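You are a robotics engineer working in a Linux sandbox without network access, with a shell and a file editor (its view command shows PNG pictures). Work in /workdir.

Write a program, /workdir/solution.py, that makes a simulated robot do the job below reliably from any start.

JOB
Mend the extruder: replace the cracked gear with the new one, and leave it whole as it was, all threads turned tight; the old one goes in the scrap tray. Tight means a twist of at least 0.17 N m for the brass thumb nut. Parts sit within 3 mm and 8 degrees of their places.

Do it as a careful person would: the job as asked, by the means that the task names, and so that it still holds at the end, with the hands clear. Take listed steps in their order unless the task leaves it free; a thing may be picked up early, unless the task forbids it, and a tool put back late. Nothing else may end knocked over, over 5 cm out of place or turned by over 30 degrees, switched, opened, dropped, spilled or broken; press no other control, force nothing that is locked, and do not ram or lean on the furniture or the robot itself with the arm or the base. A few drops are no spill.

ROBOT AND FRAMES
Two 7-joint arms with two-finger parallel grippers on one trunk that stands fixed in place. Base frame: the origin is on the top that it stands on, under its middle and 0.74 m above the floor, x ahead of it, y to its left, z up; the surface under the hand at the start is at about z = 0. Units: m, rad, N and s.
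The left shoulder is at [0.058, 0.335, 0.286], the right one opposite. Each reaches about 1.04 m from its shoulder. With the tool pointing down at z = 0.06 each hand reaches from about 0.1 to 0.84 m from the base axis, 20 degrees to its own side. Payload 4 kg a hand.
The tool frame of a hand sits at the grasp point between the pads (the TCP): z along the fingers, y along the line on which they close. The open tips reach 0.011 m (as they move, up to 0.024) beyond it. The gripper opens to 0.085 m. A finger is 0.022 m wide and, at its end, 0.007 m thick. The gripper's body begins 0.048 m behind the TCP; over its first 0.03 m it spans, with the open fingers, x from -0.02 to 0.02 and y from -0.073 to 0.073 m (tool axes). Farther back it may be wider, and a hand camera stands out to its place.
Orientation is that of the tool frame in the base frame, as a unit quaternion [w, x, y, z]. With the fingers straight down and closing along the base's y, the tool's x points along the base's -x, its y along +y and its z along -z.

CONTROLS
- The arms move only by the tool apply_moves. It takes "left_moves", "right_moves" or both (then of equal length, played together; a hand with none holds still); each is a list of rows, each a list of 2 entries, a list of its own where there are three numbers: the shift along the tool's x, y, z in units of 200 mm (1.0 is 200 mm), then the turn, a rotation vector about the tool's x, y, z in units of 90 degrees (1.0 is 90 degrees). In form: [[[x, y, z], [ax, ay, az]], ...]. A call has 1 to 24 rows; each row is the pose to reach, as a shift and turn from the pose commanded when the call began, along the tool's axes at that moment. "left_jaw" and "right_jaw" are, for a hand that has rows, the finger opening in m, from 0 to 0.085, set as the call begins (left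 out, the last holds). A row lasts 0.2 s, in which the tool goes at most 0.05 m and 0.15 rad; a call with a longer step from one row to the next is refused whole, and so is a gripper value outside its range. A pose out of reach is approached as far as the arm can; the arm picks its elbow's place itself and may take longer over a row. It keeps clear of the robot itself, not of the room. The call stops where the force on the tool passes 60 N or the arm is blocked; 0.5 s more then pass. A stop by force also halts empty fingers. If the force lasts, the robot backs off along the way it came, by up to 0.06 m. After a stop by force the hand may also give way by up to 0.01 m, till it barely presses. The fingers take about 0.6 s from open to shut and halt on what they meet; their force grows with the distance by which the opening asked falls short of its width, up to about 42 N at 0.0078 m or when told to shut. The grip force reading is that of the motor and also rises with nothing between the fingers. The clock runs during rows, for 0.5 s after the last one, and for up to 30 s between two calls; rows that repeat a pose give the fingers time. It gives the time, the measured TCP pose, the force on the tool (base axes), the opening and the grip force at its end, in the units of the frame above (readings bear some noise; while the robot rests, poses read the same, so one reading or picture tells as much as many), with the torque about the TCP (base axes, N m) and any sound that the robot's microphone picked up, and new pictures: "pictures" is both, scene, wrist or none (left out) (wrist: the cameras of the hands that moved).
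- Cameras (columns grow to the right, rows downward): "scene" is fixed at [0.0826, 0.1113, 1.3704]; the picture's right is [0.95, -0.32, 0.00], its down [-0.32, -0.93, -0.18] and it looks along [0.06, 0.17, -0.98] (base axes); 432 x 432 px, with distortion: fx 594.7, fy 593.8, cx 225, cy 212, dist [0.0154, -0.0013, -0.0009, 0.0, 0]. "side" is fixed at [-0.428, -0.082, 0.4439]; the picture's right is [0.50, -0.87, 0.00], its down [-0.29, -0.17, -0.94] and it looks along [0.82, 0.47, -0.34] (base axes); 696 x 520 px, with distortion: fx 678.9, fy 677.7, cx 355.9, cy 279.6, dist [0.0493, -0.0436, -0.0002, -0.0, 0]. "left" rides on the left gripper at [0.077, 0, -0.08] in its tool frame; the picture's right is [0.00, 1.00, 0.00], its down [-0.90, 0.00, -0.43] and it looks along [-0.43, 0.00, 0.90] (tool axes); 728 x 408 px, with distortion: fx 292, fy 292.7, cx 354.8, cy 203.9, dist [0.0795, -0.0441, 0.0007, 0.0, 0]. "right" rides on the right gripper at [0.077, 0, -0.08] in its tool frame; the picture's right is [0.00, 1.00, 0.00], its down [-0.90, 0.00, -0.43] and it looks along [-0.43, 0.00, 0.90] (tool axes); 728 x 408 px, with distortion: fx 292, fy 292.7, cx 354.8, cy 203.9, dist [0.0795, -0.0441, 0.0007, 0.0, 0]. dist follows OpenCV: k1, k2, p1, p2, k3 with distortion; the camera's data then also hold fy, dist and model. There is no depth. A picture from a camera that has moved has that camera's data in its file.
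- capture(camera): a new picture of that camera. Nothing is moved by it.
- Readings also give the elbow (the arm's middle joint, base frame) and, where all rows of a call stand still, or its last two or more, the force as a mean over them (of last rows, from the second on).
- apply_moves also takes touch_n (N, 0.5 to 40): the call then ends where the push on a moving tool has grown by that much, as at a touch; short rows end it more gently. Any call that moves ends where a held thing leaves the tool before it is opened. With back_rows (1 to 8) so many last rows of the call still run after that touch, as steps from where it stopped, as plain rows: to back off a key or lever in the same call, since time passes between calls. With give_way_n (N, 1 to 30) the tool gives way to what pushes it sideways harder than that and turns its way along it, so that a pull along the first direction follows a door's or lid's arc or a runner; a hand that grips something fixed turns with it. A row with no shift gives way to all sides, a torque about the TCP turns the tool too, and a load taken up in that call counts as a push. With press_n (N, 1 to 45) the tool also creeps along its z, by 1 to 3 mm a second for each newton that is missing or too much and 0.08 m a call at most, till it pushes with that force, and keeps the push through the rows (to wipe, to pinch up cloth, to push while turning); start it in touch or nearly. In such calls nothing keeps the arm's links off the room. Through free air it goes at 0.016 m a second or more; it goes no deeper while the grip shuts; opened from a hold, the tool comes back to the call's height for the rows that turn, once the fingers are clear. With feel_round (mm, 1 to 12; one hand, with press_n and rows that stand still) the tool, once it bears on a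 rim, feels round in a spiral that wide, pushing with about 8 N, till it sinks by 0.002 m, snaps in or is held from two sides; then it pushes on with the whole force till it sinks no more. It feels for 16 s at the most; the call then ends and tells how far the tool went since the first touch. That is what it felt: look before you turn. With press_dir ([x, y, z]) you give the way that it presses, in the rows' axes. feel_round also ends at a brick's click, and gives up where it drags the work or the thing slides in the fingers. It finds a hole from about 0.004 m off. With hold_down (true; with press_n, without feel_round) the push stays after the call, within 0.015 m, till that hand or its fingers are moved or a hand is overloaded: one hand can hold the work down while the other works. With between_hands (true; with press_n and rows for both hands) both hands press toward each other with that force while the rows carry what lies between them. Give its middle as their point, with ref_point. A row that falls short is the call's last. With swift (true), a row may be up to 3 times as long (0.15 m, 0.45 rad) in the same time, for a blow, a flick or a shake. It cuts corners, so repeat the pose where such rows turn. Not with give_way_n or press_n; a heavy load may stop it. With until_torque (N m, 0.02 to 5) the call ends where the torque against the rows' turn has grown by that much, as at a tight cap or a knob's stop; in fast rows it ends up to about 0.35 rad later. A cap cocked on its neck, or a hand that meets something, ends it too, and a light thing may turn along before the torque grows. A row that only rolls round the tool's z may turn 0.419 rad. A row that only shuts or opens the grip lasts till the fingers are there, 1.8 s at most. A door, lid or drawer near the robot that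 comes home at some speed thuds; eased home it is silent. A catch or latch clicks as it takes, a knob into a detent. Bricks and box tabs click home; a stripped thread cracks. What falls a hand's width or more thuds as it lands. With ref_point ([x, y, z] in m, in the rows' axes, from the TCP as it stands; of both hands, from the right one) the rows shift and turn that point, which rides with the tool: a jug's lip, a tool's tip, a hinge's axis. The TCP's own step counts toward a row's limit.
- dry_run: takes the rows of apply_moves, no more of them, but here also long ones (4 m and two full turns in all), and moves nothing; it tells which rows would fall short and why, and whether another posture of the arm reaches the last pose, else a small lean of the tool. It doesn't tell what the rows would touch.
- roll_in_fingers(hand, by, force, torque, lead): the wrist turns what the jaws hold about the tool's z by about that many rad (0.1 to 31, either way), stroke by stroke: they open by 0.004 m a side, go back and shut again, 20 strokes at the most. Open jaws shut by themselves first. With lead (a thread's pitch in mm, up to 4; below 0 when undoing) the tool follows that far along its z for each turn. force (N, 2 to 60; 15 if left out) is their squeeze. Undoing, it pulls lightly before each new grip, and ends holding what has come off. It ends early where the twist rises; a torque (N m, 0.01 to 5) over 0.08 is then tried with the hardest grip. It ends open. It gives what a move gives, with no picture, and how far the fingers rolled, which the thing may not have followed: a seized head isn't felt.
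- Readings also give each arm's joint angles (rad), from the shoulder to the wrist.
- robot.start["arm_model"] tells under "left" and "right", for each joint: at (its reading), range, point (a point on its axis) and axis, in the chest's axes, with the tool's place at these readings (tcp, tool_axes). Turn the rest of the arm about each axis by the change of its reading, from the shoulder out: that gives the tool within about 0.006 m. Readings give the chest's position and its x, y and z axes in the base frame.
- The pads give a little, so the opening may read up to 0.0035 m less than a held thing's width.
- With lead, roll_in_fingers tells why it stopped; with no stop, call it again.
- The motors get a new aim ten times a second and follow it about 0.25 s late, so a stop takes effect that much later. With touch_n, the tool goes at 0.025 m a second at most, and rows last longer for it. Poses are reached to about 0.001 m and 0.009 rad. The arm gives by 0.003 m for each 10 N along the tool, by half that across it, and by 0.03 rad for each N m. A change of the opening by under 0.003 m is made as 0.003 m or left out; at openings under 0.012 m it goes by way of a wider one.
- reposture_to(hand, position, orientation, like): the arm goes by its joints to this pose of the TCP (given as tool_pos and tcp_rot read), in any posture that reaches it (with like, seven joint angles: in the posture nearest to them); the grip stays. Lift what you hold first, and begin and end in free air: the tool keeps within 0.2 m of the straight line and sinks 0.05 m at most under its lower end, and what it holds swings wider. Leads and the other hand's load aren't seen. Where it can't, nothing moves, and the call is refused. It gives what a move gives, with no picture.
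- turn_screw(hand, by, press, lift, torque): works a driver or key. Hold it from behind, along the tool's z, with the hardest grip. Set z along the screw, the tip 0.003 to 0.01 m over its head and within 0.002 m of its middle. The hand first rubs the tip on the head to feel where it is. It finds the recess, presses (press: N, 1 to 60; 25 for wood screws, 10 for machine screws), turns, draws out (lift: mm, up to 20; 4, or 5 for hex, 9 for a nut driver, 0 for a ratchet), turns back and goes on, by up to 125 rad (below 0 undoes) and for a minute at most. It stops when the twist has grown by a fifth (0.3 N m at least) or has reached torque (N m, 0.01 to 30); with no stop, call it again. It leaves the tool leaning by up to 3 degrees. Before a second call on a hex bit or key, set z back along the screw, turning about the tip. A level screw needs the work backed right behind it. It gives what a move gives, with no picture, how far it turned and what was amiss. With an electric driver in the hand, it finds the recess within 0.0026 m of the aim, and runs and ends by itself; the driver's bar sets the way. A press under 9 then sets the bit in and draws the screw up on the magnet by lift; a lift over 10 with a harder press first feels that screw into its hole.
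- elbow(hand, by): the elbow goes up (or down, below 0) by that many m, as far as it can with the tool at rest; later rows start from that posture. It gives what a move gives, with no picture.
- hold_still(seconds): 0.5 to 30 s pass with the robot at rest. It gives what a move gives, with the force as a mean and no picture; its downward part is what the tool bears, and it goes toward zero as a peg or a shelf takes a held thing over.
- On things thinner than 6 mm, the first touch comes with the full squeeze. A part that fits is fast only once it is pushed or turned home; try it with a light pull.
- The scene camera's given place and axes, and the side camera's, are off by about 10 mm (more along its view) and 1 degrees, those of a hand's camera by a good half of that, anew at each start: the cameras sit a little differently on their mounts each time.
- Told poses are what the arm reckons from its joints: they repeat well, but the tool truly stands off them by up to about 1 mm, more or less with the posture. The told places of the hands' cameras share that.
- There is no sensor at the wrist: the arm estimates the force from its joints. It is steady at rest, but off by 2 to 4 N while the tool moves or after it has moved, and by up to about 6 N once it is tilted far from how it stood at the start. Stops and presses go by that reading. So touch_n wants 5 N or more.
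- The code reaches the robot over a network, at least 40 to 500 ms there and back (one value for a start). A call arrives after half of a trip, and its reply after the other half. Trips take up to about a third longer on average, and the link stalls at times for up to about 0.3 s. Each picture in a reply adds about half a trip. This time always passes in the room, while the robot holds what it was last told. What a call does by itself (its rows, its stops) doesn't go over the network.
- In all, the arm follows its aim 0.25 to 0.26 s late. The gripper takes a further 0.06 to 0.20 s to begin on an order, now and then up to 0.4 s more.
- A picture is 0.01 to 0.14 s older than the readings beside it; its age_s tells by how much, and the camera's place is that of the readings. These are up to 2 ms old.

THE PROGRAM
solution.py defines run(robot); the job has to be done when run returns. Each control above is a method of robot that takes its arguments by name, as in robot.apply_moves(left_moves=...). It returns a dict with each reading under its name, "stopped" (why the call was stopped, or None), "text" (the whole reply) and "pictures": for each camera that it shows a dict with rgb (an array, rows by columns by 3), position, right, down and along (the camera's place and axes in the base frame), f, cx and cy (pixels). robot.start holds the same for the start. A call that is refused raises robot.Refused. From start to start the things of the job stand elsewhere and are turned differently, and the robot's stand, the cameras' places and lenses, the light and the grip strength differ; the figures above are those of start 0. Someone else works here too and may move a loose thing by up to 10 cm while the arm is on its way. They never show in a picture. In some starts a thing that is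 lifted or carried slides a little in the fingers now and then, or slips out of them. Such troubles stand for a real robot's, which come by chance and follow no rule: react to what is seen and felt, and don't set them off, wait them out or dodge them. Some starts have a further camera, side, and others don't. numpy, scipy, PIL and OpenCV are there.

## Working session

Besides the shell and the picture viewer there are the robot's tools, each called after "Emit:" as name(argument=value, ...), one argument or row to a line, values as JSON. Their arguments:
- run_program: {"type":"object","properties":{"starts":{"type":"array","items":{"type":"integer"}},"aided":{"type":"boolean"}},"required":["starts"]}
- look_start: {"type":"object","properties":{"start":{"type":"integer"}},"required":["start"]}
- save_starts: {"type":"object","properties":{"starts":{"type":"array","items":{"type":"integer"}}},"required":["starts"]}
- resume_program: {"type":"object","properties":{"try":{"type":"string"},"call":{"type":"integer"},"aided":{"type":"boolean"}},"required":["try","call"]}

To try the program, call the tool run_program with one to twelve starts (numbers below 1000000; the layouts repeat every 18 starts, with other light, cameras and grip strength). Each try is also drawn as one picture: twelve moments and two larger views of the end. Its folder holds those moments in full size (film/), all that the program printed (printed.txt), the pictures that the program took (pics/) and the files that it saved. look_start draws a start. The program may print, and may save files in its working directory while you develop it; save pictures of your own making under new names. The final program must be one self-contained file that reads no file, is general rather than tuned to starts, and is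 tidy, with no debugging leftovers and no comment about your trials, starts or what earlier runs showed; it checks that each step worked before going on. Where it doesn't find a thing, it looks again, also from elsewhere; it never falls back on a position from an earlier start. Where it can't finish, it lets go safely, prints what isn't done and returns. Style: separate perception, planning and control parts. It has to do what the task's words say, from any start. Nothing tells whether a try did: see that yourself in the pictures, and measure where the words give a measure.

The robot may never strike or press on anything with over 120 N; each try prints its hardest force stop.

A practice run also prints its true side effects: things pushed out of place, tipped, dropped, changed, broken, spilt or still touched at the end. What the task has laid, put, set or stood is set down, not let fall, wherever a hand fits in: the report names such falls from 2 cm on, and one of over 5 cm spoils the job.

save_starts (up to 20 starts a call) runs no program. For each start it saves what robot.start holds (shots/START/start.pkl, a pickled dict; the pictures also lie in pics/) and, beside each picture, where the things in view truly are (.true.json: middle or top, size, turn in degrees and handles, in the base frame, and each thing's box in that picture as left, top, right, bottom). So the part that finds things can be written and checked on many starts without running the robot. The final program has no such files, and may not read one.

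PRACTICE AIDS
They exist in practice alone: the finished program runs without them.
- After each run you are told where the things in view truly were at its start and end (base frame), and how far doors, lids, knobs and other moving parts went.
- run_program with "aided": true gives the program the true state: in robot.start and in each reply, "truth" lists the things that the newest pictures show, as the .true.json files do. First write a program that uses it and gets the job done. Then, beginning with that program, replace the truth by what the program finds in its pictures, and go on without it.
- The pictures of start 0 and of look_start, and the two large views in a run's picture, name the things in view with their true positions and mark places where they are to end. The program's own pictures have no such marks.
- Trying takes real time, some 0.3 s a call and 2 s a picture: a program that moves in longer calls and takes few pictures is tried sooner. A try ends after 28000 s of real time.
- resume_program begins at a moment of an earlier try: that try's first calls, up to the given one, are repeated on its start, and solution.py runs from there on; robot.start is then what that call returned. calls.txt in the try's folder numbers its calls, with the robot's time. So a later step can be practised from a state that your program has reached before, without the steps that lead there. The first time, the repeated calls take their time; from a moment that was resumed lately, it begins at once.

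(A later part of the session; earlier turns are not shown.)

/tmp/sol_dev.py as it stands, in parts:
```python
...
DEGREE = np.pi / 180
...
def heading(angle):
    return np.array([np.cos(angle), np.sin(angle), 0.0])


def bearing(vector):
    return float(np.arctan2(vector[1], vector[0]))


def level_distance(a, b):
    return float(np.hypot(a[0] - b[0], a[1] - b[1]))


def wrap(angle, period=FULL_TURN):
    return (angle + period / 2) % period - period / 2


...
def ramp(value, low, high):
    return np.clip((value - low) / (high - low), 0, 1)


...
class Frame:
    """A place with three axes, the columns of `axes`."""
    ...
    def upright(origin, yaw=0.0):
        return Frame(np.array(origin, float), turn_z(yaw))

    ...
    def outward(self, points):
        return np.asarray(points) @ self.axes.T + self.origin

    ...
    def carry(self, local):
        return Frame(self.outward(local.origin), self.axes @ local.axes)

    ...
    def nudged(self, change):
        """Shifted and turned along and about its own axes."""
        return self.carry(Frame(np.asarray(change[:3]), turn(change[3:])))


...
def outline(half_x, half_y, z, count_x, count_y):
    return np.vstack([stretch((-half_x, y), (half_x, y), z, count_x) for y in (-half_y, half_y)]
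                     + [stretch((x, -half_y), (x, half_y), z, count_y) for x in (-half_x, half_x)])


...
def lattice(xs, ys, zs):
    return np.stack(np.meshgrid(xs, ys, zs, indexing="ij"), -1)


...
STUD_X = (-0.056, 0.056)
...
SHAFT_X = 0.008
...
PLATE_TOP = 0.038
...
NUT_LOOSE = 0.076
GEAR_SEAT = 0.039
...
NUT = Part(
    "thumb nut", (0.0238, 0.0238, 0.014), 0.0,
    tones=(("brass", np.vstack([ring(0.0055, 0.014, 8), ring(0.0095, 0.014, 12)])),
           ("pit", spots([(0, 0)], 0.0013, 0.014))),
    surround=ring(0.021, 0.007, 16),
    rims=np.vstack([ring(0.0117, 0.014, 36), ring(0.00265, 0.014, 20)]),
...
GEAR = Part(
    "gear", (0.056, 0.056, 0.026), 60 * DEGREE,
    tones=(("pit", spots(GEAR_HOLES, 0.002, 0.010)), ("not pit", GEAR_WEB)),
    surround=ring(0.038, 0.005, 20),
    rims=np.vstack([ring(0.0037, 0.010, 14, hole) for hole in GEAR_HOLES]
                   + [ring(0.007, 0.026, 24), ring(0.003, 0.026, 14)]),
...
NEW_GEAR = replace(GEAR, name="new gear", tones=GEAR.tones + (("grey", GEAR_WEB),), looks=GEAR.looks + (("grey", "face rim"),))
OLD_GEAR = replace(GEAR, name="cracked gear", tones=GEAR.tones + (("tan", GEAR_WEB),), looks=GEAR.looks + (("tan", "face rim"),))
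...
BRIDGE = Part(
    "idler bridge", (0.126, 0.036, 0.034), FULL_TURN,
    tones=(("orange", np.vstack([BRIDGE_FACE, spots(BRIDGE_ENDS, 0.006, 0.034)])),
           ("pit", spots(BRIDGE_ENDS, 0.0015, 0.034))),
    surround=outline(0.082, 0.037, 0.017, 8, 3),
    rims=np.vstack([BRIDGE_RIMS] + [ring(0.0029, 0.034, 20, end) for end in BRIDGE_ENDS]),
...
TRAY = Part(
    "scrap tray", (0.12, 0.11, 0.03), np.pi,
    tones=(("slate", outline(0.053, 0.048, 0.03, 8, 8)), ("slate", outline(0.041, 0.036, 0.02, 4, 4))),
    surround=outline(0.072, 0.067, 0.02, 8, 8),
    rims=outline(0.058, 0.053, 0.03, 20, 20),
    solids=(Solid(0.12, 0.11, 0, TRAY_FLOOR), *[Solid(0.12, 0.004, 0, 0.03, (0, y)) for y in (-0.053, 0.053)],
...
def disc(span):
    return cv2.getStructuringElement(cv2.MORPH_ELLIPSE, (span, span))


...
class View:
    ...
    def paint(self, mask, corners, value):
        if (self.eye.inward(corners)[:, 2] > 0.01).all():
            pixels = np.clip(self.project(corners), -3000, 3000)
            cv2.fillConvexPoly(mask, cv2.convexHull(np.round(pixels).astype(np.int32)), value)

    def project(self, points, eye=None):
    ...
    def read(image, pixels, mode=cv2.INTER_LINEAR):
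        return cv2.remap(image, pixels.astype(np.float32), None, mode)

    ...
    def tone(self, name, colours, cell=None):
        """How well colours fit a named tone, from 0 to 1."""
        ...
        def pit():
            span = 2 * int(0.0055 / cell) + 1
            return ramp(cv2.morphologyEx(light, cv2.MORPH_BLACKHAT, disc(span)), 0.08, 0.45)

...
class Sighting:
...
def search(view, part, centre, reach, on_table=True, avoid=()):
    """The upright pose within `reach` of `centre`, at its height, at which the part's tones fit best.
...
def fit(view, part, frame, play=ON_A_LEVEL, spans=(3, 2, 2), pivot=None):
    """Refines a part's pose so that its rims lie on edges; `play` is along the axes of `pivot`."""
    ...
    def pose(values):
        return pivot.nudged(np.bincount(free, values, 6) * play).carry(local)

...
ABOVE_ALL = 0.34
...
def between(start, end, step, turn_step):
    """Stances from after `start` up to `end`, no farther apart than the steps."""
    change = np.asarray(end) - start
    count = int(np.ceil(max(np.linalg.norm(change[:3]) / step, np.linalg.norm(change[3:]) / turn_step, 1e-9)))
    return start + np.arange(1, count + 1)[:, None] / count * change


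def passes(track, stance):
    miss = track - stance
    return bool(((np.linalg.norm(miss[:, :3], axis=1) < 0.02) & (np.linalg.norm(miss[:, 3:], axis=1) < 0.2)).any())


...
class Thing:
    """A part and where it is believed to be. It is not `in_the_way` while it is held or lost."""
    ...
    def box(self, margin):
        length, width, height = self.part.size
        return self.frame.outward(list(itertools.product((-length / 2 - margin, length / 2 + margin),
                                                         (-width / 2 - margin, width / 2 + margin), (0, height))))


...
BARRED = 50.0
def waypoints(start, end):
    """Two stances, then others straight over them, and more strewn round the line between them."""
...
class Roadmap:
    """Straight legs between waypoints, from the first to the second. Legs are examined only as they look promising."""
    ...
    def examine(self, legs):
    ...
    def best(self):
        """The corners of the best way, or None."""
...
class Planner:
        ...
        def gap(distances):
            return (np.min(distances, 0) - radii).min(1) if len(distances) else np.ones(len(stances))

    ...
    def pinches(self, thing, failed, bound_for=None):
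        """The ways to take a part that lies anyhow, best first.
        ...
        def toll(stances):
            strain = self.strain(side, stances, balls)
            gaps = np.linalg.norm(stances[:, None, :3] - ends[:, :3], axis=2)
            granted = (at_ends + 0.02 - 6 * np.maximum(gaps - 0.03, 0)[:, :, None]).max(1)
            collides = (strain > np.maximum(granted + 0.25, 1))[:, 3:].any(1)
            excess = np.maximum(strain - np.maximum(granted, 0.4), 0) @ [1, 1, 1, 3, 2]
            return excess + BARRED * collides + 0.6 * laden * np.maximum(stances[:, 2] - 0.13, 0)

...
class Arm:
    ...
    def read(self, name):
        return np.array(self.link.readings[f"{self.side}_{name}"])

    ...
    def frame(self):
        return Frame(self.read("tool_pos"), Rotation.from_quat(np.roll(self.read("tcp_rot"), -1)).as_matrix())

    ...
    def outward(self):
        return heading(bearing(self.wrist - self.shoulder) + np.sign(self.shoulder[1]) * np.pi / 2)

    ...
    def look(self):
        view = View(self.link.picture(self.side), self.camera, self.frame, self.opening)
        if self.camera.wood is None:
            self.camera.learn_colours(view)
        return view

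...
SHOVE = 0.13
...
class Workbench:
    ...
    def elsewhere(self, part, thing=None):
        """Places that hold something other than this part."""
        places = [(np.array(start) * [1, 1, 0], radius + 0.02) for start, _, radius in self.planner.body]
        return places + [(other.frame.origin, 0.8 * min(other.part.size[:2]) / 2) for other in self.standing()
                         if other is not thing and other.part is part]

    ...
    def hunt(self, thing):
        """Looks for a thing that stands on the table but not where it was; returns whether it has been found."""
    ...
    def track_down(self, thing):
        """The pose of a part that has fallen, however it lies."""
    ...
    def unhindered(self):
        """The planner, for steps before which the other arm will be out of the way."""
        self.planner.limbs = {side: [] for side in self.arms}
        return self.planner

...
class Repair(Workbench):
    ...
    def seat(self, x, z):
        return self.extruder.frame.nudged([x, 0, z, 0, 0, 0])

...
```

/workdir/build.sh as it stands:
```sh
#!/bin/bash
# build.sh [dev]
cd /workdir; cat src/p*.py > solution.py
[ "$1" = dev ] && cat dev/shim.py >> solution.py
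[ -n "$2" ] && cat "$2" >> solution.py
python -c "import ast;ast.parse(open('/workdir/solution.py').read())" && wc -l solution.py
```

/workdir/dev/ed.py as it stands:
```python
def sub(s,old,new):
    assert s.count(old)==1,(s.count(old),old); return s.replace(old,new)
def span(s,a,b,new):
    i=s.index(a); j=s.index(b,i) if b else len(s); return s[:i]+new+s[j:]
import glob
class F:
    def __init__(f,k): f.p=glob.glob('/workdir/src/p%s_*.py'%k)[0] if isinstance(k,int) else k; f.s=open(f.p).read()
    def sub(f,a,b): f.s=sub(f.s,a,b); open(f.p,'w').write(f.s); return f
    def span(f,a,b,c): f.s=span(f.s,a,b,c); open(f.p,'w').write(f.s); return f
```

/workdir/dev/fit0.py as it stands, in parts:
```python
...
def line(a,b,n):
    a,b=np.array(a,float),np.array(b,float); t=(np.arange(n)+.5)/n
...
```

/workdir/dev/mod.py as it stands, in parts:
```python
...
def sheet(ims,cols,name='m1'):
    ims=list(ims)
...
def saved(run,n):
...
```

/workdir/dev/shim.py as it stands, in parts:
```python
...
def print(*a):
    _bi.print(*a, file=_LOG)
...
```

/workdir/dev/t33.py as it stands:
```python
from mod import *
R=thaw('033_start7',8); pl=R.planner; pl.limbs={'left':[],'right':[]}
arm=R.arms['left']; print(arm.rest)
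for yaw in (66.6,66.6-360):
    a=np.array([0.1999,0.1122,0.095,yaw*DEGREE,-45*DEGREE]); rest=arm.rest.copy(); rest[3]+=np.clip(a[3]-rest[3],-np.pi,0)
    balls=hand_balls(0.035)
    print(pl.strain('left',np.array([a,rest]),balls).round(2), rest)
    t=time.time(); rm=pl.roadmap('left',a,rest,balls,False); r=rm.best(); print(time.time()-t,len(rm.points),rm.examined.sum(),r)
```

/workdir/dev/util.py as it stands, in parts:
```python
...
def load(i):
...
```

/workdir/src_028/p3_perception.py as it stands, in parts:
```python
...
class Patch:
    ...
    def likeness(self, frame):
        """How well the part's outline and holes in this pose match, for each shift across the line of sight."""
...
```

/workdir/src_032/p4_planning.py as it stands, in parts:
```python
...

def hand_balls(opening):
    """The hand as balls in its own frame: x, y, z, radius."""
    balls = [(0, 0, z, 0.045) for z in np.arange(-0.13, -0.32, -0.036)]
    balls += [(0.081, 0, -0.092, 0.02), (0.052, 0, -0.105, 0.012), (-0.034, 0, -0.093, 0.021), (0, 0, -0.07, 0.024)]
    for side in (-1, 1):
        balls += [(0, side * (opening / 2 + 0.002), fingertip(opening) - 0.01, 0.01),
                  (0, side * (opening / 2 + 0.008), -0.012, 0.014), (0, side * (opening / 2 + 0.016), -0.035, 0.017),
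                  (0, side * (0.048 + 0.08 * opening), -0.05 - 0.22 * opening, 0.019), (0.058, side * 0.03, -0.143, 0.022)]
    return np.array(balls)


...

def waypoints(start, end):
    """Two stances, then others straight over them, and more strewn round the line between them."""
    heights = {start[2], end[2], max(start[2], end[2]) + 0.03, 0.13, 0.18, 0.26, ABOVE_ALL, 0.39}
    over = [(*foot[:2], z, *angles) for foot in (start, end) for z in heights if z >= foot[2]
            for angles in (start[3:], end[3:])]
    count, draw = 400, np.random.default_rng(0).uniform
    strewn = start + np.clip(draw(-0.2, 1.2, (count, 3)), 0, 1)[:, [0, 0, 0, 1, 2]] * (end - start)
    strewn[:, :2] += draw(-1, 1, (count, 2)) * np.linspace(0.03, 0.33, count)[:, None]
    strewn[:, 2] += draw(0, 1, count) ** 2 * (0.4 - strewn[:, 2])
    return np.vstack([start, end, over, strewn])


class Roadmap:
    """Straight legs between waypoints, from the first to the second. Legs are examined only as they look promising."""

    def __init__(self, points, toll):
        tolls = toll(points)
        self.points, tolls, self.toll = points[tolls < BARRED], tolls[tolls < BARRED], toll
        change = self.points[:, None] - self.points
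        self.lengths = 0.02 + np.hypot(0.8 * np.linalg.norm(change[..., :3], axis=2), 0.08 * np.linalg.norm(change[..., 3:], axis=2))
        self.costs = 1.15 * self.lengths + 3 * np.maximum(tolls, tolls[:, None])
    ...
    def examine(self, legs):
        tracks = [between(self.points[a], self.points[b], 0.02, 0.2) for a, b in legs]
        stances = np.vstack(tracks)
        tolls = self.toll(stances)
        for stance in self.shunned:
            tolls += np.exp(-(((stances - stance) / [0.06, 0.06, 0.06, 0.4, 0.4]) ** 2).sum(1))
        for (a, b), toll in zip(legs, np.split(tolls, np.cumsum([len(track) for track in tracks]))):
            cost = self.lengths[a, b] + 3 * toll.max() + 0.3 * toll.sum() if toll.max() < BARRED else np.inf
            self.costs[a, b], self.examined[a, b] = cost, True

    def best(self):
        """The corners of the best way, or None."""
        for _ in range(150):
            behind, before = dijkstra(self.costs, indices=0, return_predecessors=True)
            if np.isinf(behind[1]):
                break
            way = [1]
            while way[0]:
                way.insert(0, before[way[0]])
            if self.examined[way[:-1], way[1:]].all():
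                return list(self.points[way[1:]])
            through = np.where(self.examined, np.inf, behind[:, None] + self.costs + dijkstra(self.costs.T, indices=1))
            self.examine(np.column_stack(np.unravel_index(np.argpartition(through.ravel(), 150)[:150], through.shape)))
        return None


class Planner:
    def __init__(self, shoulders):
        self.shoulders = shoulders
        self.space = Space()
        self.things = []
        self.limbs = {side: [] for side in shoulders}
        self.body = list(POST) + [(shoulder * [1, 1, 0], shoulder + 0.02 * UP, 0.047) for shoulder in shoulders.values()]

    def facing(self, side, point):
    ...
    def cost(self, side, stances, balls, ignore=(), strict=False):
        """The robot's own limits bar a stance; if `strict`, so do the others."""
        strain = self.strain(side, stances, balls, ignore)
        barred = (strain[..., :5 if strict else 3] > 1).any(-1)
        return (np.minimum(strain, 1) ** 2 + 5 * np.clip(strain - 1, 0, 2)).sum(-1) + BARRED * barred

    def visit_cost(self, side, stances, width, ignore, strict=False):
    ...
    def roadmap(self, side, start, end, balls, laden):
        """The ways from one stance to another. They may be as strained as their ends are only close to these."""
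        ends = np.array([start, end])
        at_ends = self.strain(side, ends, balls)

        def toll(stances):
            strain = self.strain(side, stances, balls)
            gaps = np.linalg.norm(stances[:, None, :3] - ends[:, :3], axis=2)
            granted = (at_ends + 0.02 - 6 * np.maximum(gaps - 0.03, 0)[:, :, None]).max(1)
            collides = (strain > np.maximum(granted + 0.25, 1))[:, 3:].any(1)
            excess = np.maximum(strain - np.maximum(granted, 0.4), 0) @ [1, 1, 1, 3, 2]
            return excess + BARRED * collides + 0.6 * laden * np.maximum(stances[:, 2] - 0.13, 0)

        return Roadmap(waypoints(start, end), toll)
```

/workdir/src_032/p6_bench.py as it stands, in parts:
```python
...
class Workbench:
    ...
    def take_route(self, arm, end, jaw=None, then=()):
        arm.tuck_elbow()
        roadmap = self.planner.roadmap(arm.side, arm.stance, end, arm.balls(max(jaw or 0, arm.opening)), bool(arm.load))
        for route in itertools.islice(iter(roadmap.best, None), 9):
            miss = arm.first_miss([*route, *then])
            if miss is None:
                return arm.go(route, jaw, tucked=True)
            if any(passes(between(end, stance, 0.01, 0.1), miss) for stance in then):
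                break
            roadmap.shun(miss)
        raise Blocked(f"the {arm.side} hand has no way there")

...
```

```bash
cd /workdir/dev && cat > t36.py <<'E'
from mod import *
import re
def tray_cases():
    for p in sorted(glob.glob('/workdir/runs/0[2-9][0-9]_*/log.txt')):
        run=p.split('/')[3]; L=open(p).read().split('\n')
        for i,l in enumerate(L):
            m='search scrap tray reach 0.13' in l and re.match(r'#(\d+) capture',L[i-1])
            if not m: continue
            v,d=saved(run,int(m.group(1))); t=[t for t in d['truth'] or [] if t['name']=='scrap tray']
            if not t: continue
            if d['load']: v.paint(v.clear, Thing(GEAR, v.hand.carry(Frame(*d['in_hand']))).box(0.003), 0)
            yield run,int(m.group(1)),v,d,Frame.upright(np.array(t[0]['centre'])*[1,1,0],t[0]['yaw']*DEGREE)
if __name__=='__main__':
  offs=np.arange(-0.016,0.006,0.0005); zs=np.arange(-0.002,0.036,0.001); acc=np.zeros((len(zs),len(offs))); k=0; ims=[]
  for run,n,v,d,fr in tray_cases():
    if d['load'] or not d['calibrated']: continue
    fr=fit(v,TRAY,fr,spans=(3,2,2)).frame
    g=v.colours[...,2]; G=np.hypot(cv2.Sobel(g,-1,1,0),cv2.Sobel(g,-1,0,1)); G=(np.minimum(G,0.6)*v.clear).astype(np.float32)
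    for a,z in enumerate(zs):
        pts=np.array([outline(0.06+o,0.055+o,z,12,12)[:,:3] for o in offs]); acc[a]+=v.read(G,v.project(fr.outward(pts))).mean(1)
    if k%4==0:
        st=np.arange(-0.085,0.085,0.0005); ims.append(np.clip(v.read(v.rgb,v.project(fr.outward(lattice(st,st,0.03)[:,:,0]))),0,255).astype(np.uint8)[:,:,::-1])
    k+=1
  im=cv2.resize((255*(acc-acc.min())/np.ptp(acc)).astype(np.uint8)[::-1],(340,340),interpolation=cv2.INTER_NEAREST)
  sheet([cv2.applyColorMap(im,2)]+ims,4)
  for z in (0.0,0.004,0.028,0.03): print(z,(acc[np.argmin(abs(zs-z))]/k*100).round().astype(int))
  print((offs*1000).round(1))
E
python t36.py
```

```text
0.0 [14 15 16 17 19 20 22 23 24 26 27 29 30 32 34 35 36 37 39 41 42 43 42 41 39 37 37 37 38 40 41 41 40 40 40 39 38 37 36 36 35 33 32 32]
0.004 [16 17 18 19 21 22 23 25 26 28 29 32 34 35 35 36 38 41 43 44 44 43 40 37 35 35 37 40 41 41 41 40 39 39 39 38 37 37 36 35 34 33 33 32]
0.028 [26 27 28 29 31 31 32 32 32 32 32 33 34 35 36 36 37 37 37 38 39 40 43 45 47 48 47 47 48 48 45 41 35 29 25 22 20 19 18 17 17 16 15 15]
0.03 [27 28 29 30 31 31 31 31 31 31 32 33 34 35 36 36 37 38 38 39 40 43 46 48 49 48 46 48 48 46 41 34 27 24 22 20 18 17 17 16 16 15 15 14]
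[-16.  -15.5 -15.  -14.5 -14.  -13.5 -13.  -12.5 -12.  -11.5 -11.  -10.5 -10.   -9.5  -9.   -8.5  -8.   -7.5  -7.   -6.5  -6.   -5.5  -5.   -4.5  -4.   -3.5  -3.   -2.5  -2.   -1.5  -1.   -0.5   0.
   0.5   1.    1.5   2.    2.5   3.    3.5   4.    4.5   5.    5.5]
```

View /workdir/pics/m1.png

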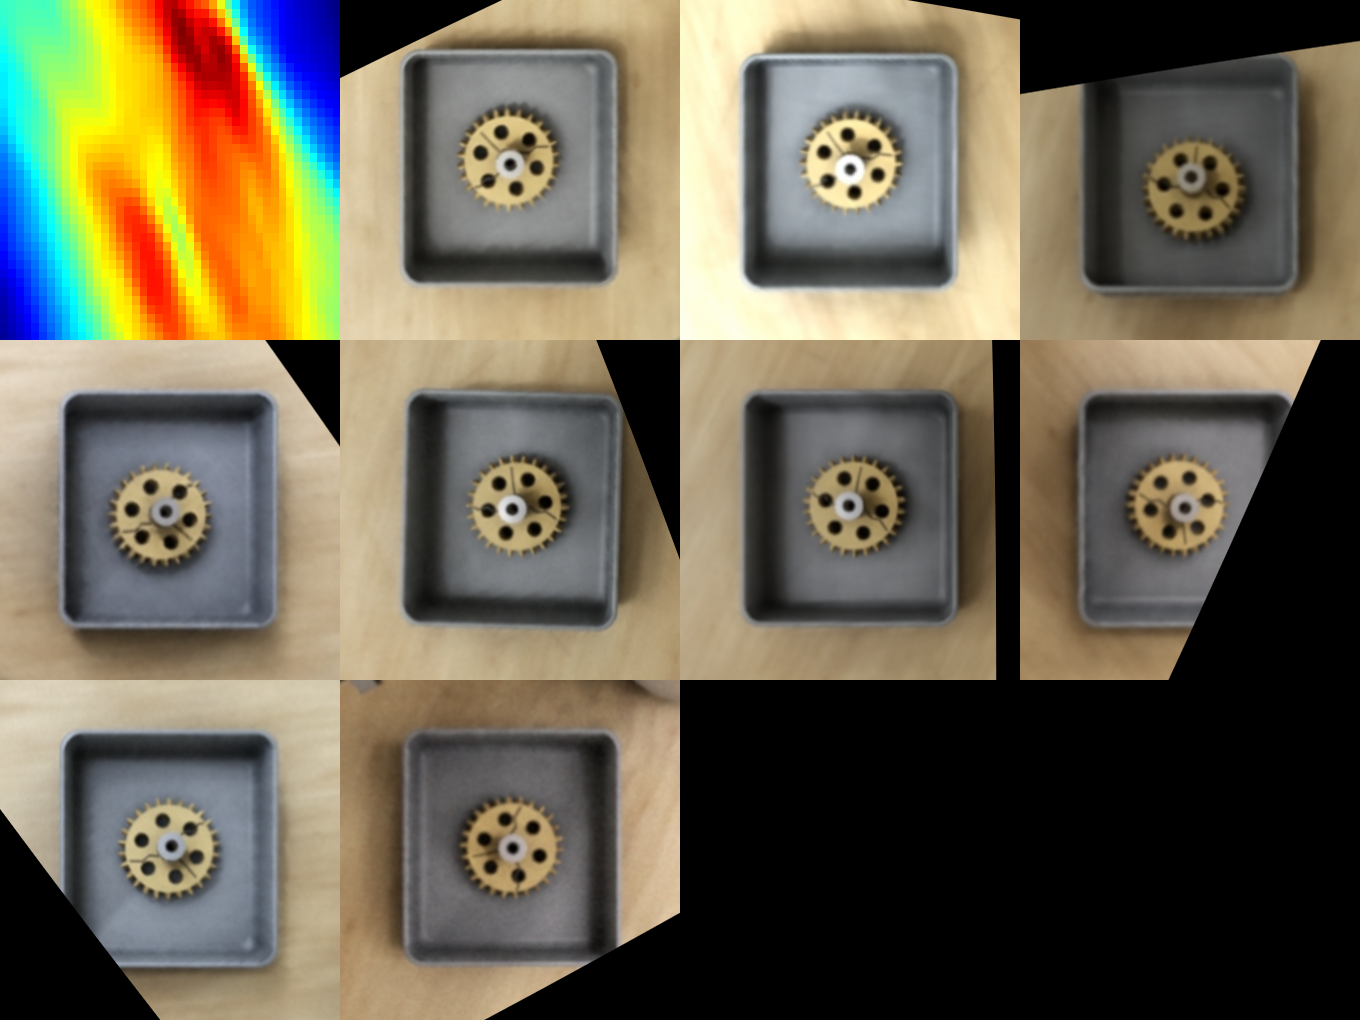

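```bash
cd /workdir/dev && python - <<'E'
from ed import F
f=F(3)
f.sub('''        def pit():
            span = 2 * int(0.0055 / cell) + 1
            return ramp(cv2.morphologyEx(light, cv2.MORPH_BLACKHAT, disc(span)), 0.08, 0.45)

        return {
            "pit": pit,
''','''        def pit():
            return ramp(cv2.morphologyEx(light, cv2.MORPH_BLACKHAT, disc(2 * int(0.0055 / cell) + 1)), 0.08, 0.45)

        def ridge():
            bluish = light + 2 * blue
            return ramp(cv2.morphologyEx(bluish, cv2.MORPH_TOPHAT, disc(2 * int(0.004 / cell) + 1)), 0.03, 0.2)

        return {
            "pit": pit,
            "ridge": ridge,
''')
E
cat > t37.py <<'E'
from t36 import *
def err(fr,t): return level_distance(fr.origin,t.origin)*1000, wrap(fr.yaw-t.yaw,np.pi)/DEGREE
RIM=replace(TRAY,tones=(("ridge",outline(0.057,0.052,0.03,20,20)),)+TRAY.tones)
E=[]
for run,n,v,d,t in tray_cases():
    f=search(v,TRAY,t.origin,SHOVE); a=search(v,RIM,f.frame.origin,0.025,on_table=False); b=search(v,RIM,t.origin,SHOVE,on_table=False); c=search(v,RIM,t.origin,0.25,on_table=False,avoid=[(t.origin,0.05)])
    E.append([f.score,*err(f.frame,t),a.score,*err(a.frame,t),b.score,*err(b.frame,t),c.score])
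    if E[-1][4]>3 or abs(E[-1][5])>5 or E[-1][7]>4 or a.score<0.25: print(run,n,'load' if d['load'] else '    ',np.round(E[-1],2))
E=np.abs(E); print(np.percentile(E,[0,10,50,90,100],axis=0).round(2))
E
python t37.py
```

```text
024_start13 143 load [ 0.8  12.24 82.41  0.31  5.98 89.29  0.32  1.63  0.39  0.19]
025_start16 145 load [ 0.96  0.88 -4.52  0.51  3.13 -1.08  0.52  3.64 -1.08  0.12]
029_start12 345 load [  0.55   7.85 -84.86   0.33   6.33   0.6    0.33   5.87   0.6    0.13]
029_start12 353      [0.88 8.55 0.6  0.51 5.34 0.6  0.52 5.43 0.6  0.14]
033_start25 179 load [  0.51   6.2  -89.28   0.39   3.36  -1.62   0.4    3.26  -1.62   0.09]
[[ 0.45  0.15  0.1   0.29  0.15  0.1   0.29  0.    0.1   0.08]
 [ 0.51  0.67  0.62  0.37  0.61  0.29  0.35  0.    0.37  0.09]
 [ 0.84  2.57  4.47  0.55  1.55  0.68  0.56  1.63  0.94  0.13]
 [ 1.    9.52 88.51  0.71  2.87  1.62  0.71  2.64  1.76  0.17]
 [ 1.   14.63 89.84  0.81  6.33 89.29  0.8   5.87  3.19  0.29]]
```

```bash
cd /workdir/dev && python - <<'E'
from ed import F
F(2).sub("rims=outline(0.058, 0.053, 0.03, 20, 20),","rims=outline(0.057, 0.052, 0.03, 20, 20),")
f=F(3)
f.sub('''def sits_at(view, part, frame):
    """Whether a part is seen in this pose."""
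    found = fit(view, part, frame, spans=(4, 3, 2, 2))
    return found.score > 0.35 and level_distance(found.frame.origin, frame.origin) < 0.002
''','''def locate_tray(view, centre, reach, avoid):
    """The tray's pose from a hand camera's picture, or None. Its rim shows as a thin bright line."""
    rough = search(view, TRAY, centre, reach, avoid=avoid)
    rimmed = replace(TRAY, tones=TRAY.tones + (("ridge", TRAY.rims),))
    fine = search(view, rimmed, rough.frame.origin, 0.04, on_table=False)
    return fine if rough.score * fine.score > 0.1 else None


def sits_at(view, part, seat):
    """Whether a part is seen on its seat."""
    rough = search(view, part, seat.origin, 0.003, on_table=False)
    fine = fit(view, part, seat if part.long else Frame.upright(seat.origin, rough.frame.yaw), spans=(4, 3, 2, 2))
    return fine.score > 0.35 and level_distance(fine.frame.origin, seat.origin) < 0.002
''')
f=F(6)
f.sub('''            found = search(view, TRAY, self.tray.frame.origin, SHOVE, avoid=self.elsewhere(TRAY, self.tray))
            if found.score < 0.4:
                self.hunt(self.tray)
                continue
            before, self.tray.frame = self.tray.frame, fit(view, TRAY, found.frame, spans=(8, 5, 3, 2)).frame
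''','''            found = locate_tray(view, self.tray.frame.origin, SHOVE, self.elsewhere(TRAY, self.tray))
            if not found:
                self.hunt(self.tray)
                continue
            before, self.tray.frame = self.tray.frame, found.frame
''')
E
cat > t37.py <<'E'
from t36 import *
def err(fr,t): return level_distance(fr.origin,t.origin)*1000, wrap(fr.yaw-t.yaw,np.pi)/DEGREE
E=[]
rimmed = replace(TRAY, tones=TRAY.tones + (("ridge", TRAY.rims),))
for run,n,v,d,t in tray_cases():
    e=[]
    for avoid in ([],[(t.origin,0.11)]):
        r=search(v,TRAY,t.origin+[0.013,0.02,0],0.25,avoid=avoid); f=search(v,rimmed,r.frame.origin,0.04,on_table=False); e+=[r.score*f.score,*err(f.frame,t)]
    E.append(e)
E=np.abs(E); print(np.percentile(E,[0,10,50,90,100],axis=0).round(2))
E
python t37.py
grep -h "sits_at" ../runs/03*/log.txt | awk '{print $2,$3,$4}' | sort | awk '{k=$1" "$2; a[k]=a[k]" "$3} END{for(k in a) print k, a[k]}'
```

```text
[[  0.07   0.08   0.     0.    90.9    0.69]
 [  0.19   0.61   0.29   0.01 185.41   8.84]
 [  0.5    1.58   0.75   0.03 220.15  31.57]
 [  0.67   2.97   1.76   0.06 268.39  83.32]
 [  0.8  218.44  84.12   0.08 299.65  87.57]]
new gear  0.29 0.44 0.51 0.56 0.57 0.58 0.58 0.59 0.59 0.60 0.61 0.63 0.63 0.66 0.67 0.67 0.68 0.69 0.72 0.74
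idler bridge  0.54 0.55 0.57 0.57 0.59 0.60 0.61 0.61 0.61 0.61 0.64 0.64 0.64 0.64 0.64 0.65 0.66 0.70 0.71 0.71
thumb nut  0.48 0.50 0.55 0.55 0.55 0.59 0.61 0.61 0.61 0.61 0.61 0.61 0.62 0.62 0.64 0.64 0.64 0.64 0.64 0.66 0.66 0.68 0.68 0.68 0.68 0.68 0.68 0.70 0.70 0.70 0.71 0.71 0.75 0.75 0.77 0.77 0.77
```

```bash
cd /workdir/dev && python - <<'E'
from ed import F
f=F(4)
f.sub('''def hand_balls(opening):
''','''def likeness(stances, others, scales):
    """For each stance about how many of the others lie within the scales of it."""
    misses = (np.asarray(stances)[..., None, :] - np.reshape(others, (-1, 5))) / scales
    return np.exp(-(misses ** 2).sum(-1)).sum(-1)


def hand_balls(opening):
''')
f.span('def waypoints(start, end):','class Roadmap:','''def waypoints(start, end, shoulder):
    """Two stances, then others straight over them, on arcs round the shoulder, and strewn round the line between them."""
    heights = {start[2], end[2], max(start[2], end[2]) + 0.03, 0.13, 0.18, 0.26, ABOVE_ALL, 0.39}
    over = [(*foot[:2], z, *angles) for foot in (start, end) for z in heights if z >= foot[2]
            for angles in (start[3:], end[3:])]
    ways = np.linspace(bearing(start[:3] - shoulder), bearing(end[:3] - shoulder), 7)
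    arcs = [(*(shoulder + radius * heading(way))[:2], z, yaw, 0) for way, yaw in zip(ways, np.linspace(start[3], end[3], 7))
            for radius in (0.4, 0.5) for z in (0.26, ABOVE_ALL + 0.02)]
    count, draw = 400, np.random.default_rng(0).uniform
    strewn = start + np.clip(draw(-0.2, 1.2, (count, 3)), 0, 1)[:, [0, 0, 0, 1, 2]] * (end - start)
    strewn[:, :2] += draw(-1, 1, (count, 2)) * np.linspace(0.03, 0.33, count)[:, None]
    strewn[:, 2] += draw(0, 1, count) ** 2 * (0.4 - strewn[:, 2])
    return np.vstack([start, end, over, arcs, strewn])


''')
f.sub('''        tolls = self.toll(stances)
        for stance in self.shunned:
            tolls += np.exp(-(((stances - stance) / [0.06, 0.06, 0.06, 0.4, 0.4]) ** 2).sum(1))
''','''        tolls = self.toll(stances) + likeness(stances, self.shunned, [0.06, 0.06, 0.06, 0.4, 0.4])
''')
f.span('    def best(self):','class Planner:','''    def best(self, patience=40):
        """The corners of the best way, or None. After so many rounds the best of those examined will do."""
        for rounds in range(3 * patience):
            known, before = dijkstra(np.where(self.examined, self.costs, np.inf), indices=0, return_predecessors=True)
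            through = dijkstra(self.costs, indices=0)[:, None] + self.costs + dijkstra(self.costs.T, indices=1)
            through[self.examined] = np.inf
            if through.min() >= known[1] or (rounds > patience and np.isfinite(known[1])):
                break
            self.examine(np.column_stack(np.unravel_index(np.argpartition(through.ravel(), 150)[:150], through.shape)))
        if np.isinf(known[1]):
            return None
        way = [1]
        while before[way[0]]:
            way.insert(0, before[way[0]])
        return list(self.points[way])


''')
f.sub("return Roadmap(waypoints(start, end), toll)","return Roadmap(waypoints(start, end, self.shoulders[side]), toll)")
f.sub('''        self.limbs = {side: [] for side in shoulders}
''','''        self.limbs = {side: [] for side in shoulders}
        self.refused = {side: [] for side in shoulders}
''')
f.sub('''        """The robot's own limits bar a stance; if `strict`, so do the others."""
        strain = self.strain(side, stances, balls, ignore)
        barred = (strain[..., :5 if strict else 3] > 1).any(-1)
        return (np.minimum(strain, 1) ** 2 + 5 * np.clip(strain - 1, 0, 2)).sum(-1) + BARRED * barred
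''','''        """The robot's own limits bar a stance; if `strict`, so do the others. Those like a refused one are dear."""
        strain = self.strain(side, stances, balls, ignore)
        barred = (strain[..., :5 if strict else 3] > 1).any(-1)
        refused = likeness(stances, self.refused[side], [0.02, 0.02, 0.1, 0.5, 0.1])
        return (np.minimum(strain, 1) ** 2 + 5 * np.clip(strain - 1, 0, 2)).sum(-1) + 10 * refused + BARRED * barred
''')
f=F(6)
f.sub('''            if any(passes(between(end, stance, 0.01, 0.1), miss) for stance in then):
                break
''','''            if any(passes(between(end, stance, 0.01, 0.1), miss) for stance in then):
                self.planner.refused[arm.side].append(miss)
                break
''')
E
python t33.py; python t30.py 033_start12 0 100 | cut -c1-200 | awk 'NR%3==0'
```

```text
[0.0601 0.8102 0.34   3.1416 0.    ]
[[0.   0.   0.24 0.   0.  ]
 [0.   0.   0.   0.   0.54]] [0.0601 0.8102 0.34   1.1624 0.    ]
2.4540913105010986 333 3033 [array([ 0.1999,  0.1122,  0.34  ,  1.1624, -0.7854]), array([0.4805, 0.0595, 0.36  , 1.1624, 0.    ]), array([0.5399, 0.4708, 0.36  , 1.1624, 0.    ]), array([ 0.114 ,  0.8248,  0.3841,  1.1624, -0.0301]), array([0.0601, 0.8102, 0.34  , 1.1624, 0.    ])]
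[[0.   0.   1.76 0.   0.  ]
 [0.   0.   0.   0.   0.54]] [0.0601 0.8102 0.34   0.     0.    ]
2.453523635864258 325 3625 [array([ 0.1493,  0.0919,  0.2706, -3.3629, -0.7854]), array([ 0.2782,  0.7486,  0.3934, -0.6666, -0.6751]), array([0.0601, 0.8102, 0.34  , 0.    , 0.    ])]
15 r 0.1s 576 [0.1 0.  0.  0.  0. ] (8 16 34 y178) (10 19 22 y177)
24 r 0.1s 545 [0.1 0.  0.  0.  0. ] (18 21 15 y173) (8 13 17 y87)
34 r 0.1s 540 [0.3 0.  0.  0.  0. ] (3 15 15 y1) (13 22 13 y-37)
126 r 0.1s 525 [0.  0.  0.  0.2 0. ] (5 14 14 y50) (7 9 11 y58) (12 6 7 y65)
151 r 0.2s 540 [0.2 0.1 0.  0.  0. ] (25 30 11 y210) (18 18 16 y117) (8 18 15 y28)
175 l 2.1s 2157 [0.  0.2 0.  0.2 0.6] (6 81 34 y180) (25 78 36 y137) (55 43 36 y56) (43 -6 37 y-35) (26 -10 32 y-55) (22 -5 11 y-67)
186 l 0.0s 485 [0. 0. 0. 0. 0.] (21 -7 9 y29) (16 -7 9 y15)
197 l 0.0s 459 [0. 0. 0. 0. 0.] (19 -6 9 y-179) (25 -4 9 y-150)
212 l 0.1s 520 [0. 0. 0. 0. 0.] (38 59 12 y-71) (40 54 8 y-73)
230 l 1.0s 1951 [0.  0.5 0.  0.4 0.2] (33 42 8 y20) (36 40 8 y2) (13 6 15 y-37) (14 -2 8 y-31) (22 -6 8 y-37)
248 r 0.1s 505 [0.  0.  0.  0.4 0. ] (22 -6 8 y134) (19 -2 9 y158) (8 18 14 y162)
271 r 0.1s 545 [0.5 0.  0.  0.  0. ] (10 18 16 y177) (10 15 16 y129) (8 16 16 y87)
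281 r 0.0s 546 [0. 0. 0. 0. 0.] (6 18 20 y-2) (5 16 16 y-16)
293 r 0.1s 559 [0.  0.  0.  0.3 0.4] (9 16 16 y178) (25 10 28 y178) (37 6 34 y178)
303 r 0.1s 546 [0.4 0.  0.  0.  0. ] (15 21 16 y69) (8 19 16 y-20)
313 r 0.1s 554 [0.1 0.  0.  0.  0. ] (12 20 16 y-5) (11 15 16 y84)
324 r 0.1s 545 [0.2 0.  0.  0.  0. ] (23 31 20 y79) (13 20 20 y62) (4 18 16 y0)
333 r 0.1s 510 [0.3 0.3 0.  0.  0. ] (7 18 16 y181) (-1 24 20 y97)
343 r 0.1s 548 [0.3 0.  0.  0.  0. ] (15 20 16 y70) (8 19 16 y-20)
353 r 0.1s 540 [0. 0. 0. 0. 0.] (10 15 16 y176) (9 14 16 y86)
362 r 0.1s 503 [0.4 0.  0.  0.  0. ] (-3 9 20 y91) (10 20 15 y177)
374 r 0.1s 559 [0.3 0.  0.  0.2 0.4] (8 20 14 y-17) (25 12 27 y-12) (37 6 34 y0)
387 r 0.1s 550 [0.5 0.  0.  0.3 0.4] (37 6 34 y0) (31 7 32 y6) (3 8 13 y7)
398 r 0.2s 530 [0.2 0.3 0.  0.  0. ] (6 8 13 y187) (25 30 11 y210)
425 r 0.1s 528 [0.  0.  0.  0.1 0. ] (13 6 7 y65) (7 11 12 y56) (5 14 13 y49)
496 r 0.0s 522 [0.  0.4 0.  0.  0. ] (14 0 9 y-29) (13 1 20 y-14)
507 l 0.1s 494 [0. 0. 0. 0. 0.] (18 -9 13 y45) (17 -8 13 y-74)
522 r 0.2s 850 [0.  0.4 0.  0.4 0.2] (37 6 34 y0) (7 5 20 y148) (16 0 20 y165)
532 r 0.1s 534 [0.3 0.  0.  0.  0. ] (11 1 13 y81) (10 3 13 y-8)
545 r 0.0s 537 [0.1 0.3 0.  0.  0. ] (10 3 20 y-9) (11 3 13 y-9)
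555 r 0.1s 518 [0.3 0.  0.  0.  0. ] (14 2 13 y170) (12 3 10 y50)
569 r 0.1s 559 [0.  0.2 0.  0.  0. ] (23 28 20 y-16) (22 27 13 y-16)
579 r 0.1s 536 [0. 0. 0. 0. 0.] (25 26 13 y163) (23 27 10 y73)
```

```bash
cd /workdir/dev && python - <<'E'
from ed import F
f=F(6)
f.sub('''    def grips(self, part, places, **choices):
        grips = self.unhindered().grips(part, places, **choices)
        return sorted(grips, key=lambda grip: grip.cost + (not self.arms[grip.side].camera.calibrated))
''','''    def ranked(self, options):
        """Grips or pinches, best first, with a preference for an arm whose camera is calibrated."""
        return sorted(options, key=lambda option: option.cost + (not self.arms[option.side].camera.calibrated))

    def grips(self, part, places, **choices):
        return self.ranked(self.unhindered().grips(part, places, **choices))
''')
f.sub("pinches = self.unhindered().pinches(thing, failed, self.tray if scrap else None)","pinches = self.ranked(self.unhindered().pinches(thing, failed, self.tray if scrap else None))")
f.sub('''    def track_down(self, thing):
        """The pose of a part that has fallen, however it lies."""
''','''    def track_down(self, thing, seat):
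        """The pose of a part that has fallen, however it lies; that may be on `seat`, if one is given."""
''')
f.sub('''            if len(views) > 1:
                doubtful.append(''','''            if seat and sum(sits_at(view, part, seat) for view in views) > 1:
                return seat
            if len(views) > 1:
                doubtful.append(''')
f.sub("frame = thing.frame = self.track_down(thing)","frame = thing.frame = self.track_down(thing, seat)")
f.sub("thing.frame = seat if part.long else Frame.upright(seat.origin, frame.yaw)","thing.frame = seat")
f=F(7)
f.sub('''                thing.frame = Frame.upright(seat.origin, thing.frame.yaw)
                if sits_at(arm.look(), thing.part, thing.frame):
''','''                thing.frame = seat
                if sits_at(arm.look(), thing.part, seat):
''')
f.sub("        for _ in range(7):\n            if gap() < 0.0018:","        for _ in range(12):\n            if gap() < 0.0018:")
E
cat > t38.py <<'E'
# sits_at on all posture queries: true and false positives
from mod import *
parts={p.name:p for p in (NUT,NEW_GEAR,OLD_GEAR,BRIDGE)}
names={'thumb nut':'brass thumb nut','new gear':'gear'}
for p in sorted(glob.glob('/workdir/runs/0[2-9][0-9]_*/q*.pkl')):
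    run=p.split('/')[3]; q=pickle.load(open(p,'rb')); part=parts[q['part']]
    try: ex=[t for t in pickle.load(open('/workdir/runs/%s/space.pkl'%run,'rb'))['things'] if t[0]=='extruder'][0]
    except Exception: continue
    ex=Frame.upright(ex[1],ex[2])
    seats=[ex.nudged([x,0,z,0,0,0]) for x,z in {NUT:[(x,NUT_LOOSE) for x in STUD_X],BRIDGE:[(0,PLATE_TOP)]}.get(part,[(SHAFT_X,GEAR_SEAT)])]
    c=np.mean(q['centres'],0); seat=min(seats,key=lambda s:level_distance(s.origin,c))
    if level_distance(seat.origin,c)>0.06: continue
    vs=[saved(run,n) for n in q['views']]
    ts=[t for v,d in vs for t in d['truth'] or [] if t['name']==names.get(part.name,part.name)]
    t=min(ts,key=lambda t:level_distance(t['centre'],seat.origin)) if ts else None
    print(run,p[-8:-4],part.name,[int(sits_at(v,part,seat)) for v,d in vs],t and ((np.array(t['centre'])-seat.outward(part.middle))*1000).round(),t and t.get('tilt'))
E
python t38.py
```

```text
027_start17 1018 cracked gear [0, 0, 0] [554.  21. -39.] 0
027_start17 1108 cracked gear [0, 0, 0] [554.  21. -39.] 0
027_start17 1504 cracked gear [0, 0, 0] [554.  21. -39.] 0
027_start17 q203 thumb nut [0, 0, 0] [-77. -46. -76.] 0
027_start17 q284 thumb nut [0, 0, 0] [-77. -46. -76.] 0
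027_start17 q580 cracked gear [0, 0, 0] [554.  21. -39.] 0
027_start7 q191 thumb nut [0, 0, 0] [158.   6. -76.] 180
027_start7 q292 cracked gear [0, 0, 0] [27. -7.  0.] 143
027_start7 q383 cracked gear [0, 0, 0] [ 181. -328.  -38.] 143
027_start7 q403 cracked gear [0, 0, 0] [ 181. -328.  -38.] 143
027_start7 q425 cracked gear [0, 0, 0] [ 181. -328.  -38.] 143
027_start7 q471 cracked gear [0, 0, 0] [ 181. -328.  -38.] 143
027_start7 q514 cracked gear [0, 0, 0] [ 181. -328.  -38.] 143
027_start7 q534 cracked gear [0, 0, 0] [ 181. -328.  -38.] 143
027_start7 q581 cracked gear [0, 0, 0] [ 181. -328.  -38.] 143
027_start7 q599 cracked gear [0, 0, 0] [ 181. -328.  -38.] 143
027_start7 q621 cracked gear [0, 0, 0] [ 181. -328.  -38.] 143
027_start7 q668 cracked gear [0, 0, 0] [ 181. -328.  -38.] 143
027_start7 q711 cracked gear [0, 0, 0] [ 181. -328.  -38.] 143
027_start7 q755 cracked gear [0, 0, 0] [ 181. -328.  -38.] 143
027_start8 1056 cracked gear [0, 0, 0] [306. 124. -39.] 0
027_start8 1065 cracked gear [0, 0, 0] [306. 124. -39.] 0
027_start8 1162 cracked gear [0, 0, 0] [306. 124. -39.] 0
027_start8 1423 cracked gear [0, 0, 0] [306. 124. -39.] 0
027_start8 q611 cracked gear [0, 0, 0] [306. 124. -39.] 0
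029_start12 q122 thumb nut [0, 0, 0] [-82. -77.  -5.] 0
029_start5 q133 thumb nut [0, 0, 0] [ 37. -49. -76.] 0
029_start7 q085 thumb nut [1, 1, 1] [-0.  1.  0.] 0
029_start7 q218 thumb nut [1, 1, 1] [-0.  1.  0.] 0
029_start7 q247 thumb nut [1, 1, 1] [-0.  1.  0.] 0
029_start7 q921 thumb nut [0, 0, 0] [-89.  26. -76.] 0
033_start12 q276 new gear [1, 1, 1] [-1.  0.  0.] 0
033_start12 q290 new gear [1, 1, 1] [-1.  0.  0.] 0
033_start12 q318 new gear [1, 1, 1] [-1.  0.  0.] 0
033_start12 q331 new gear [1, 1, 1] [-1.  0.  0.] 0
033_start12 q357 new gear [1, 1, 1] [-1.  0.  0.] 0
033_start13 q091 thumb nut [0, 1, 0] [-8. -6. -2.] 35
033_start16 q158 cracked gear [1, 1, 1] [ 0. -1.  0.] 0
033_start16 q183 cracked gear [1, 1, 1] [ 0. -1.  0.] 0
033_start16 q210 cracked gear [1, 1, 1] [ 0. -1.  0.] 0
033_start16 q222 cracked gear [1, 1, 1] [ 0. -1.  0.] 0
033_start16 q252 cracked gear [1, 1, 1] [ 0. -1.  0.] 0
```

```bash
cd /workdir/dev && cat > t39.py <<'E'
from mod import *
import re
parts={p.name:p for p in (NUT,NEW_GEAR,OLD_GEAR,BRIDGE)}
S={}
def seat_of(run,part,c):
    ex=[t for t in pickle.load(open('/workdir/runs/%s/space.pkl'%run,'rb'))['things'] if t[0]=='extruder'][0]; ex=Frame.upright(ex[1],ex[2])
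    seats=[ex.nudged([x,0,z,0,0,0]) for x,z in {NUT:[(x,NUT_LOOSE) for x in STUD_X],BRIDGE:[(0,PLATE_TOP)]}.get(part,[(SHAFT_X,GEAR_SEAT)])]
    return min(seats,key=lambda s:level_distance(s.origin,c))
for p in sorted(glob.glob('/workdir/runs/03[0-9]_*/log.txt')):
    run=p.split('/')[3]; L=open(p).read().split('\n')
    for i,l in enumerate(L):
        if l.startswith('   sits_at'):
            m=re.match(r'#(\d+) capture',L[i-1]); part=parts[' '.join(l.split()[1:3])]; v,d=saved(run,m.group(1)); seat=seat_of(run,part,v.hand.origin)
            S.setdefault(part.name,[]).append((round(search(v,part,seat.origin,0.003,on_table=False).score,2),int(sits_at(v,part,seat))))
for k,v in S.items(): print(k,sorted(v)[:12],sum(b for a,b in v),len(v))
for n in (84,87,91):
    v,d=saved('033_start13',n); print(search(v,NUT,seat_of('033_start13',NUT,np.array([.1,.2,0])).origin,0.003,on_table=False).score)
E
python t39.py
```

```text
new gear [(0.78, 1), (0.79, 1), (0.8, 1), (0.8, 1), (0.82, 1), (0.82, 1), (0.83, 1), (0.83, 1), (0.84, 1), (0.84, 1), (0.86, 1), (0.86, 1)] 20 20
idler bridge [(0.53, 1), (0.56, 1), (0.58, 1), (0.59, 1), (0.6, 1), (0.6, 1), (0.61, 1), (0.61, 1), (0.67, 1), (0.67, 1), (0.68, 1), (0.69, 1)] 20 20
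thumb nut [(0.8, 1), (0.8, 1), (0.8, 1), (0.8, 1), (0.8, 1), (0.8, 1), (0.8, 1), (0.8, 1), (0.85, 1), (0.86, 1), (0.86, 1), (0.92, 1)] 37 37
0.2087932825088501
0.29549625515937805
0.11367269605398178
```

```bash
cd /workdir/dev && python - <<'E'
from ed import F
f=F(3)
f.sub('''    rough = search(view, part, seat.origin, 0.003, on_table=False)
    fine = fit(view, part, seat if part.long else Frame.upright(seat.origin, rough.frame.yaw), spans=(4, 3, 2, 2))
    return fine.score > 0.35 and level_distance(fine.frame.origin, seat.origin) < 0.002
''','''    rough = Sighting(seat, 1.0) if part.long else search(view, part, seat.origin, 0.003, on_table=False)
    fine = fit(view, part, Frame(seat.origin, rough.frame.axes), spans=(4, 3, 2, 2))
    return rough.score > part.doubt and fine.score > 0.35 and level_distance(fine.frame.origin, seat.origin) < 0.002
''')
E
cat drop.py; cd ..; ./build.sh dev
```

```text
# ---- injected drops ----
DROP_P = 0.22
_mv = Arm.move
def _mv2(self, stances, jaw=None, strained=False, **o):
    names = []; f = _sys._getframe(1)
    while f: names.append(f.f_code.co_name); f = f.f_back
    rng = _S.setdefault('rng', np.random.default_rng(int(_time.time() * 1000) % 100000))
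    if self.load and names[0] == 'go' and _S.get(self.load.part.name, 0) < 2 and rng.random() < (0.03 if 'recover' in names else DROP_P * (2 if self.load.part is NEW_GEAR else 1)):
        _S[self.load.part.name] = _S.get(self.load.part.name, 0) + 1
        k = rng.integers(1, len(stances) + 1); name = self.load.part.name; side = self.side
        here = self.stance if k == 1 else stances[k - 2]
        _mv(self, list(stances[:k - 1]) + [here + rng.uniform(0.5, 1) * (stances[k - 1] - here)], jaw)
        rot = rng.uniform(-1, 1, 3) * [0.3, 0.6, 0] * (rng.random() < 0.6)
        rows = [[[0, 0, -0.1 * min(s * 3, 1) * bool(rot.any())], (rot * s / (np.pi / 2)).tolist()] for s in np.arange(1, 6) / 5]
        if self.link.first_shortfall(side, rows) is not None: rows = [[[0, 0, 0], [0, 0, 0]]]; rot = rot * 0
        back = self.stance
        self.link.act('apply_moves', **{side + '_moves': rows})
        _log('INJECT', name, self.frame.origin, (rot / DEGREE).round())
        for j in (self.held_width + 0.006, 0.0): self.link.act('apply_moves', **{side + '_moves': [[[0, 0, 0], [0, 0, 0]]], side + '_jaw': j})
        if rot.any(): self.link.act('apply_moves', **{side + '_moves': [[(np.array(r[0]) * s).tolist(), (np.array(r[1]) * s).tolist()] for r in rows_from(self.frame, [back]) for s in np.arange(1, 7) / 6]})
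        return _mv(self, [back], 0.0)
    return _mv(self, stances, jaw, strained, **o)
Arm.move = _mv2
2703 solution.py
```

```bash
cd /workdir && ./build.sh dev dev/drop.py
```

```text
2727 solution.py
```

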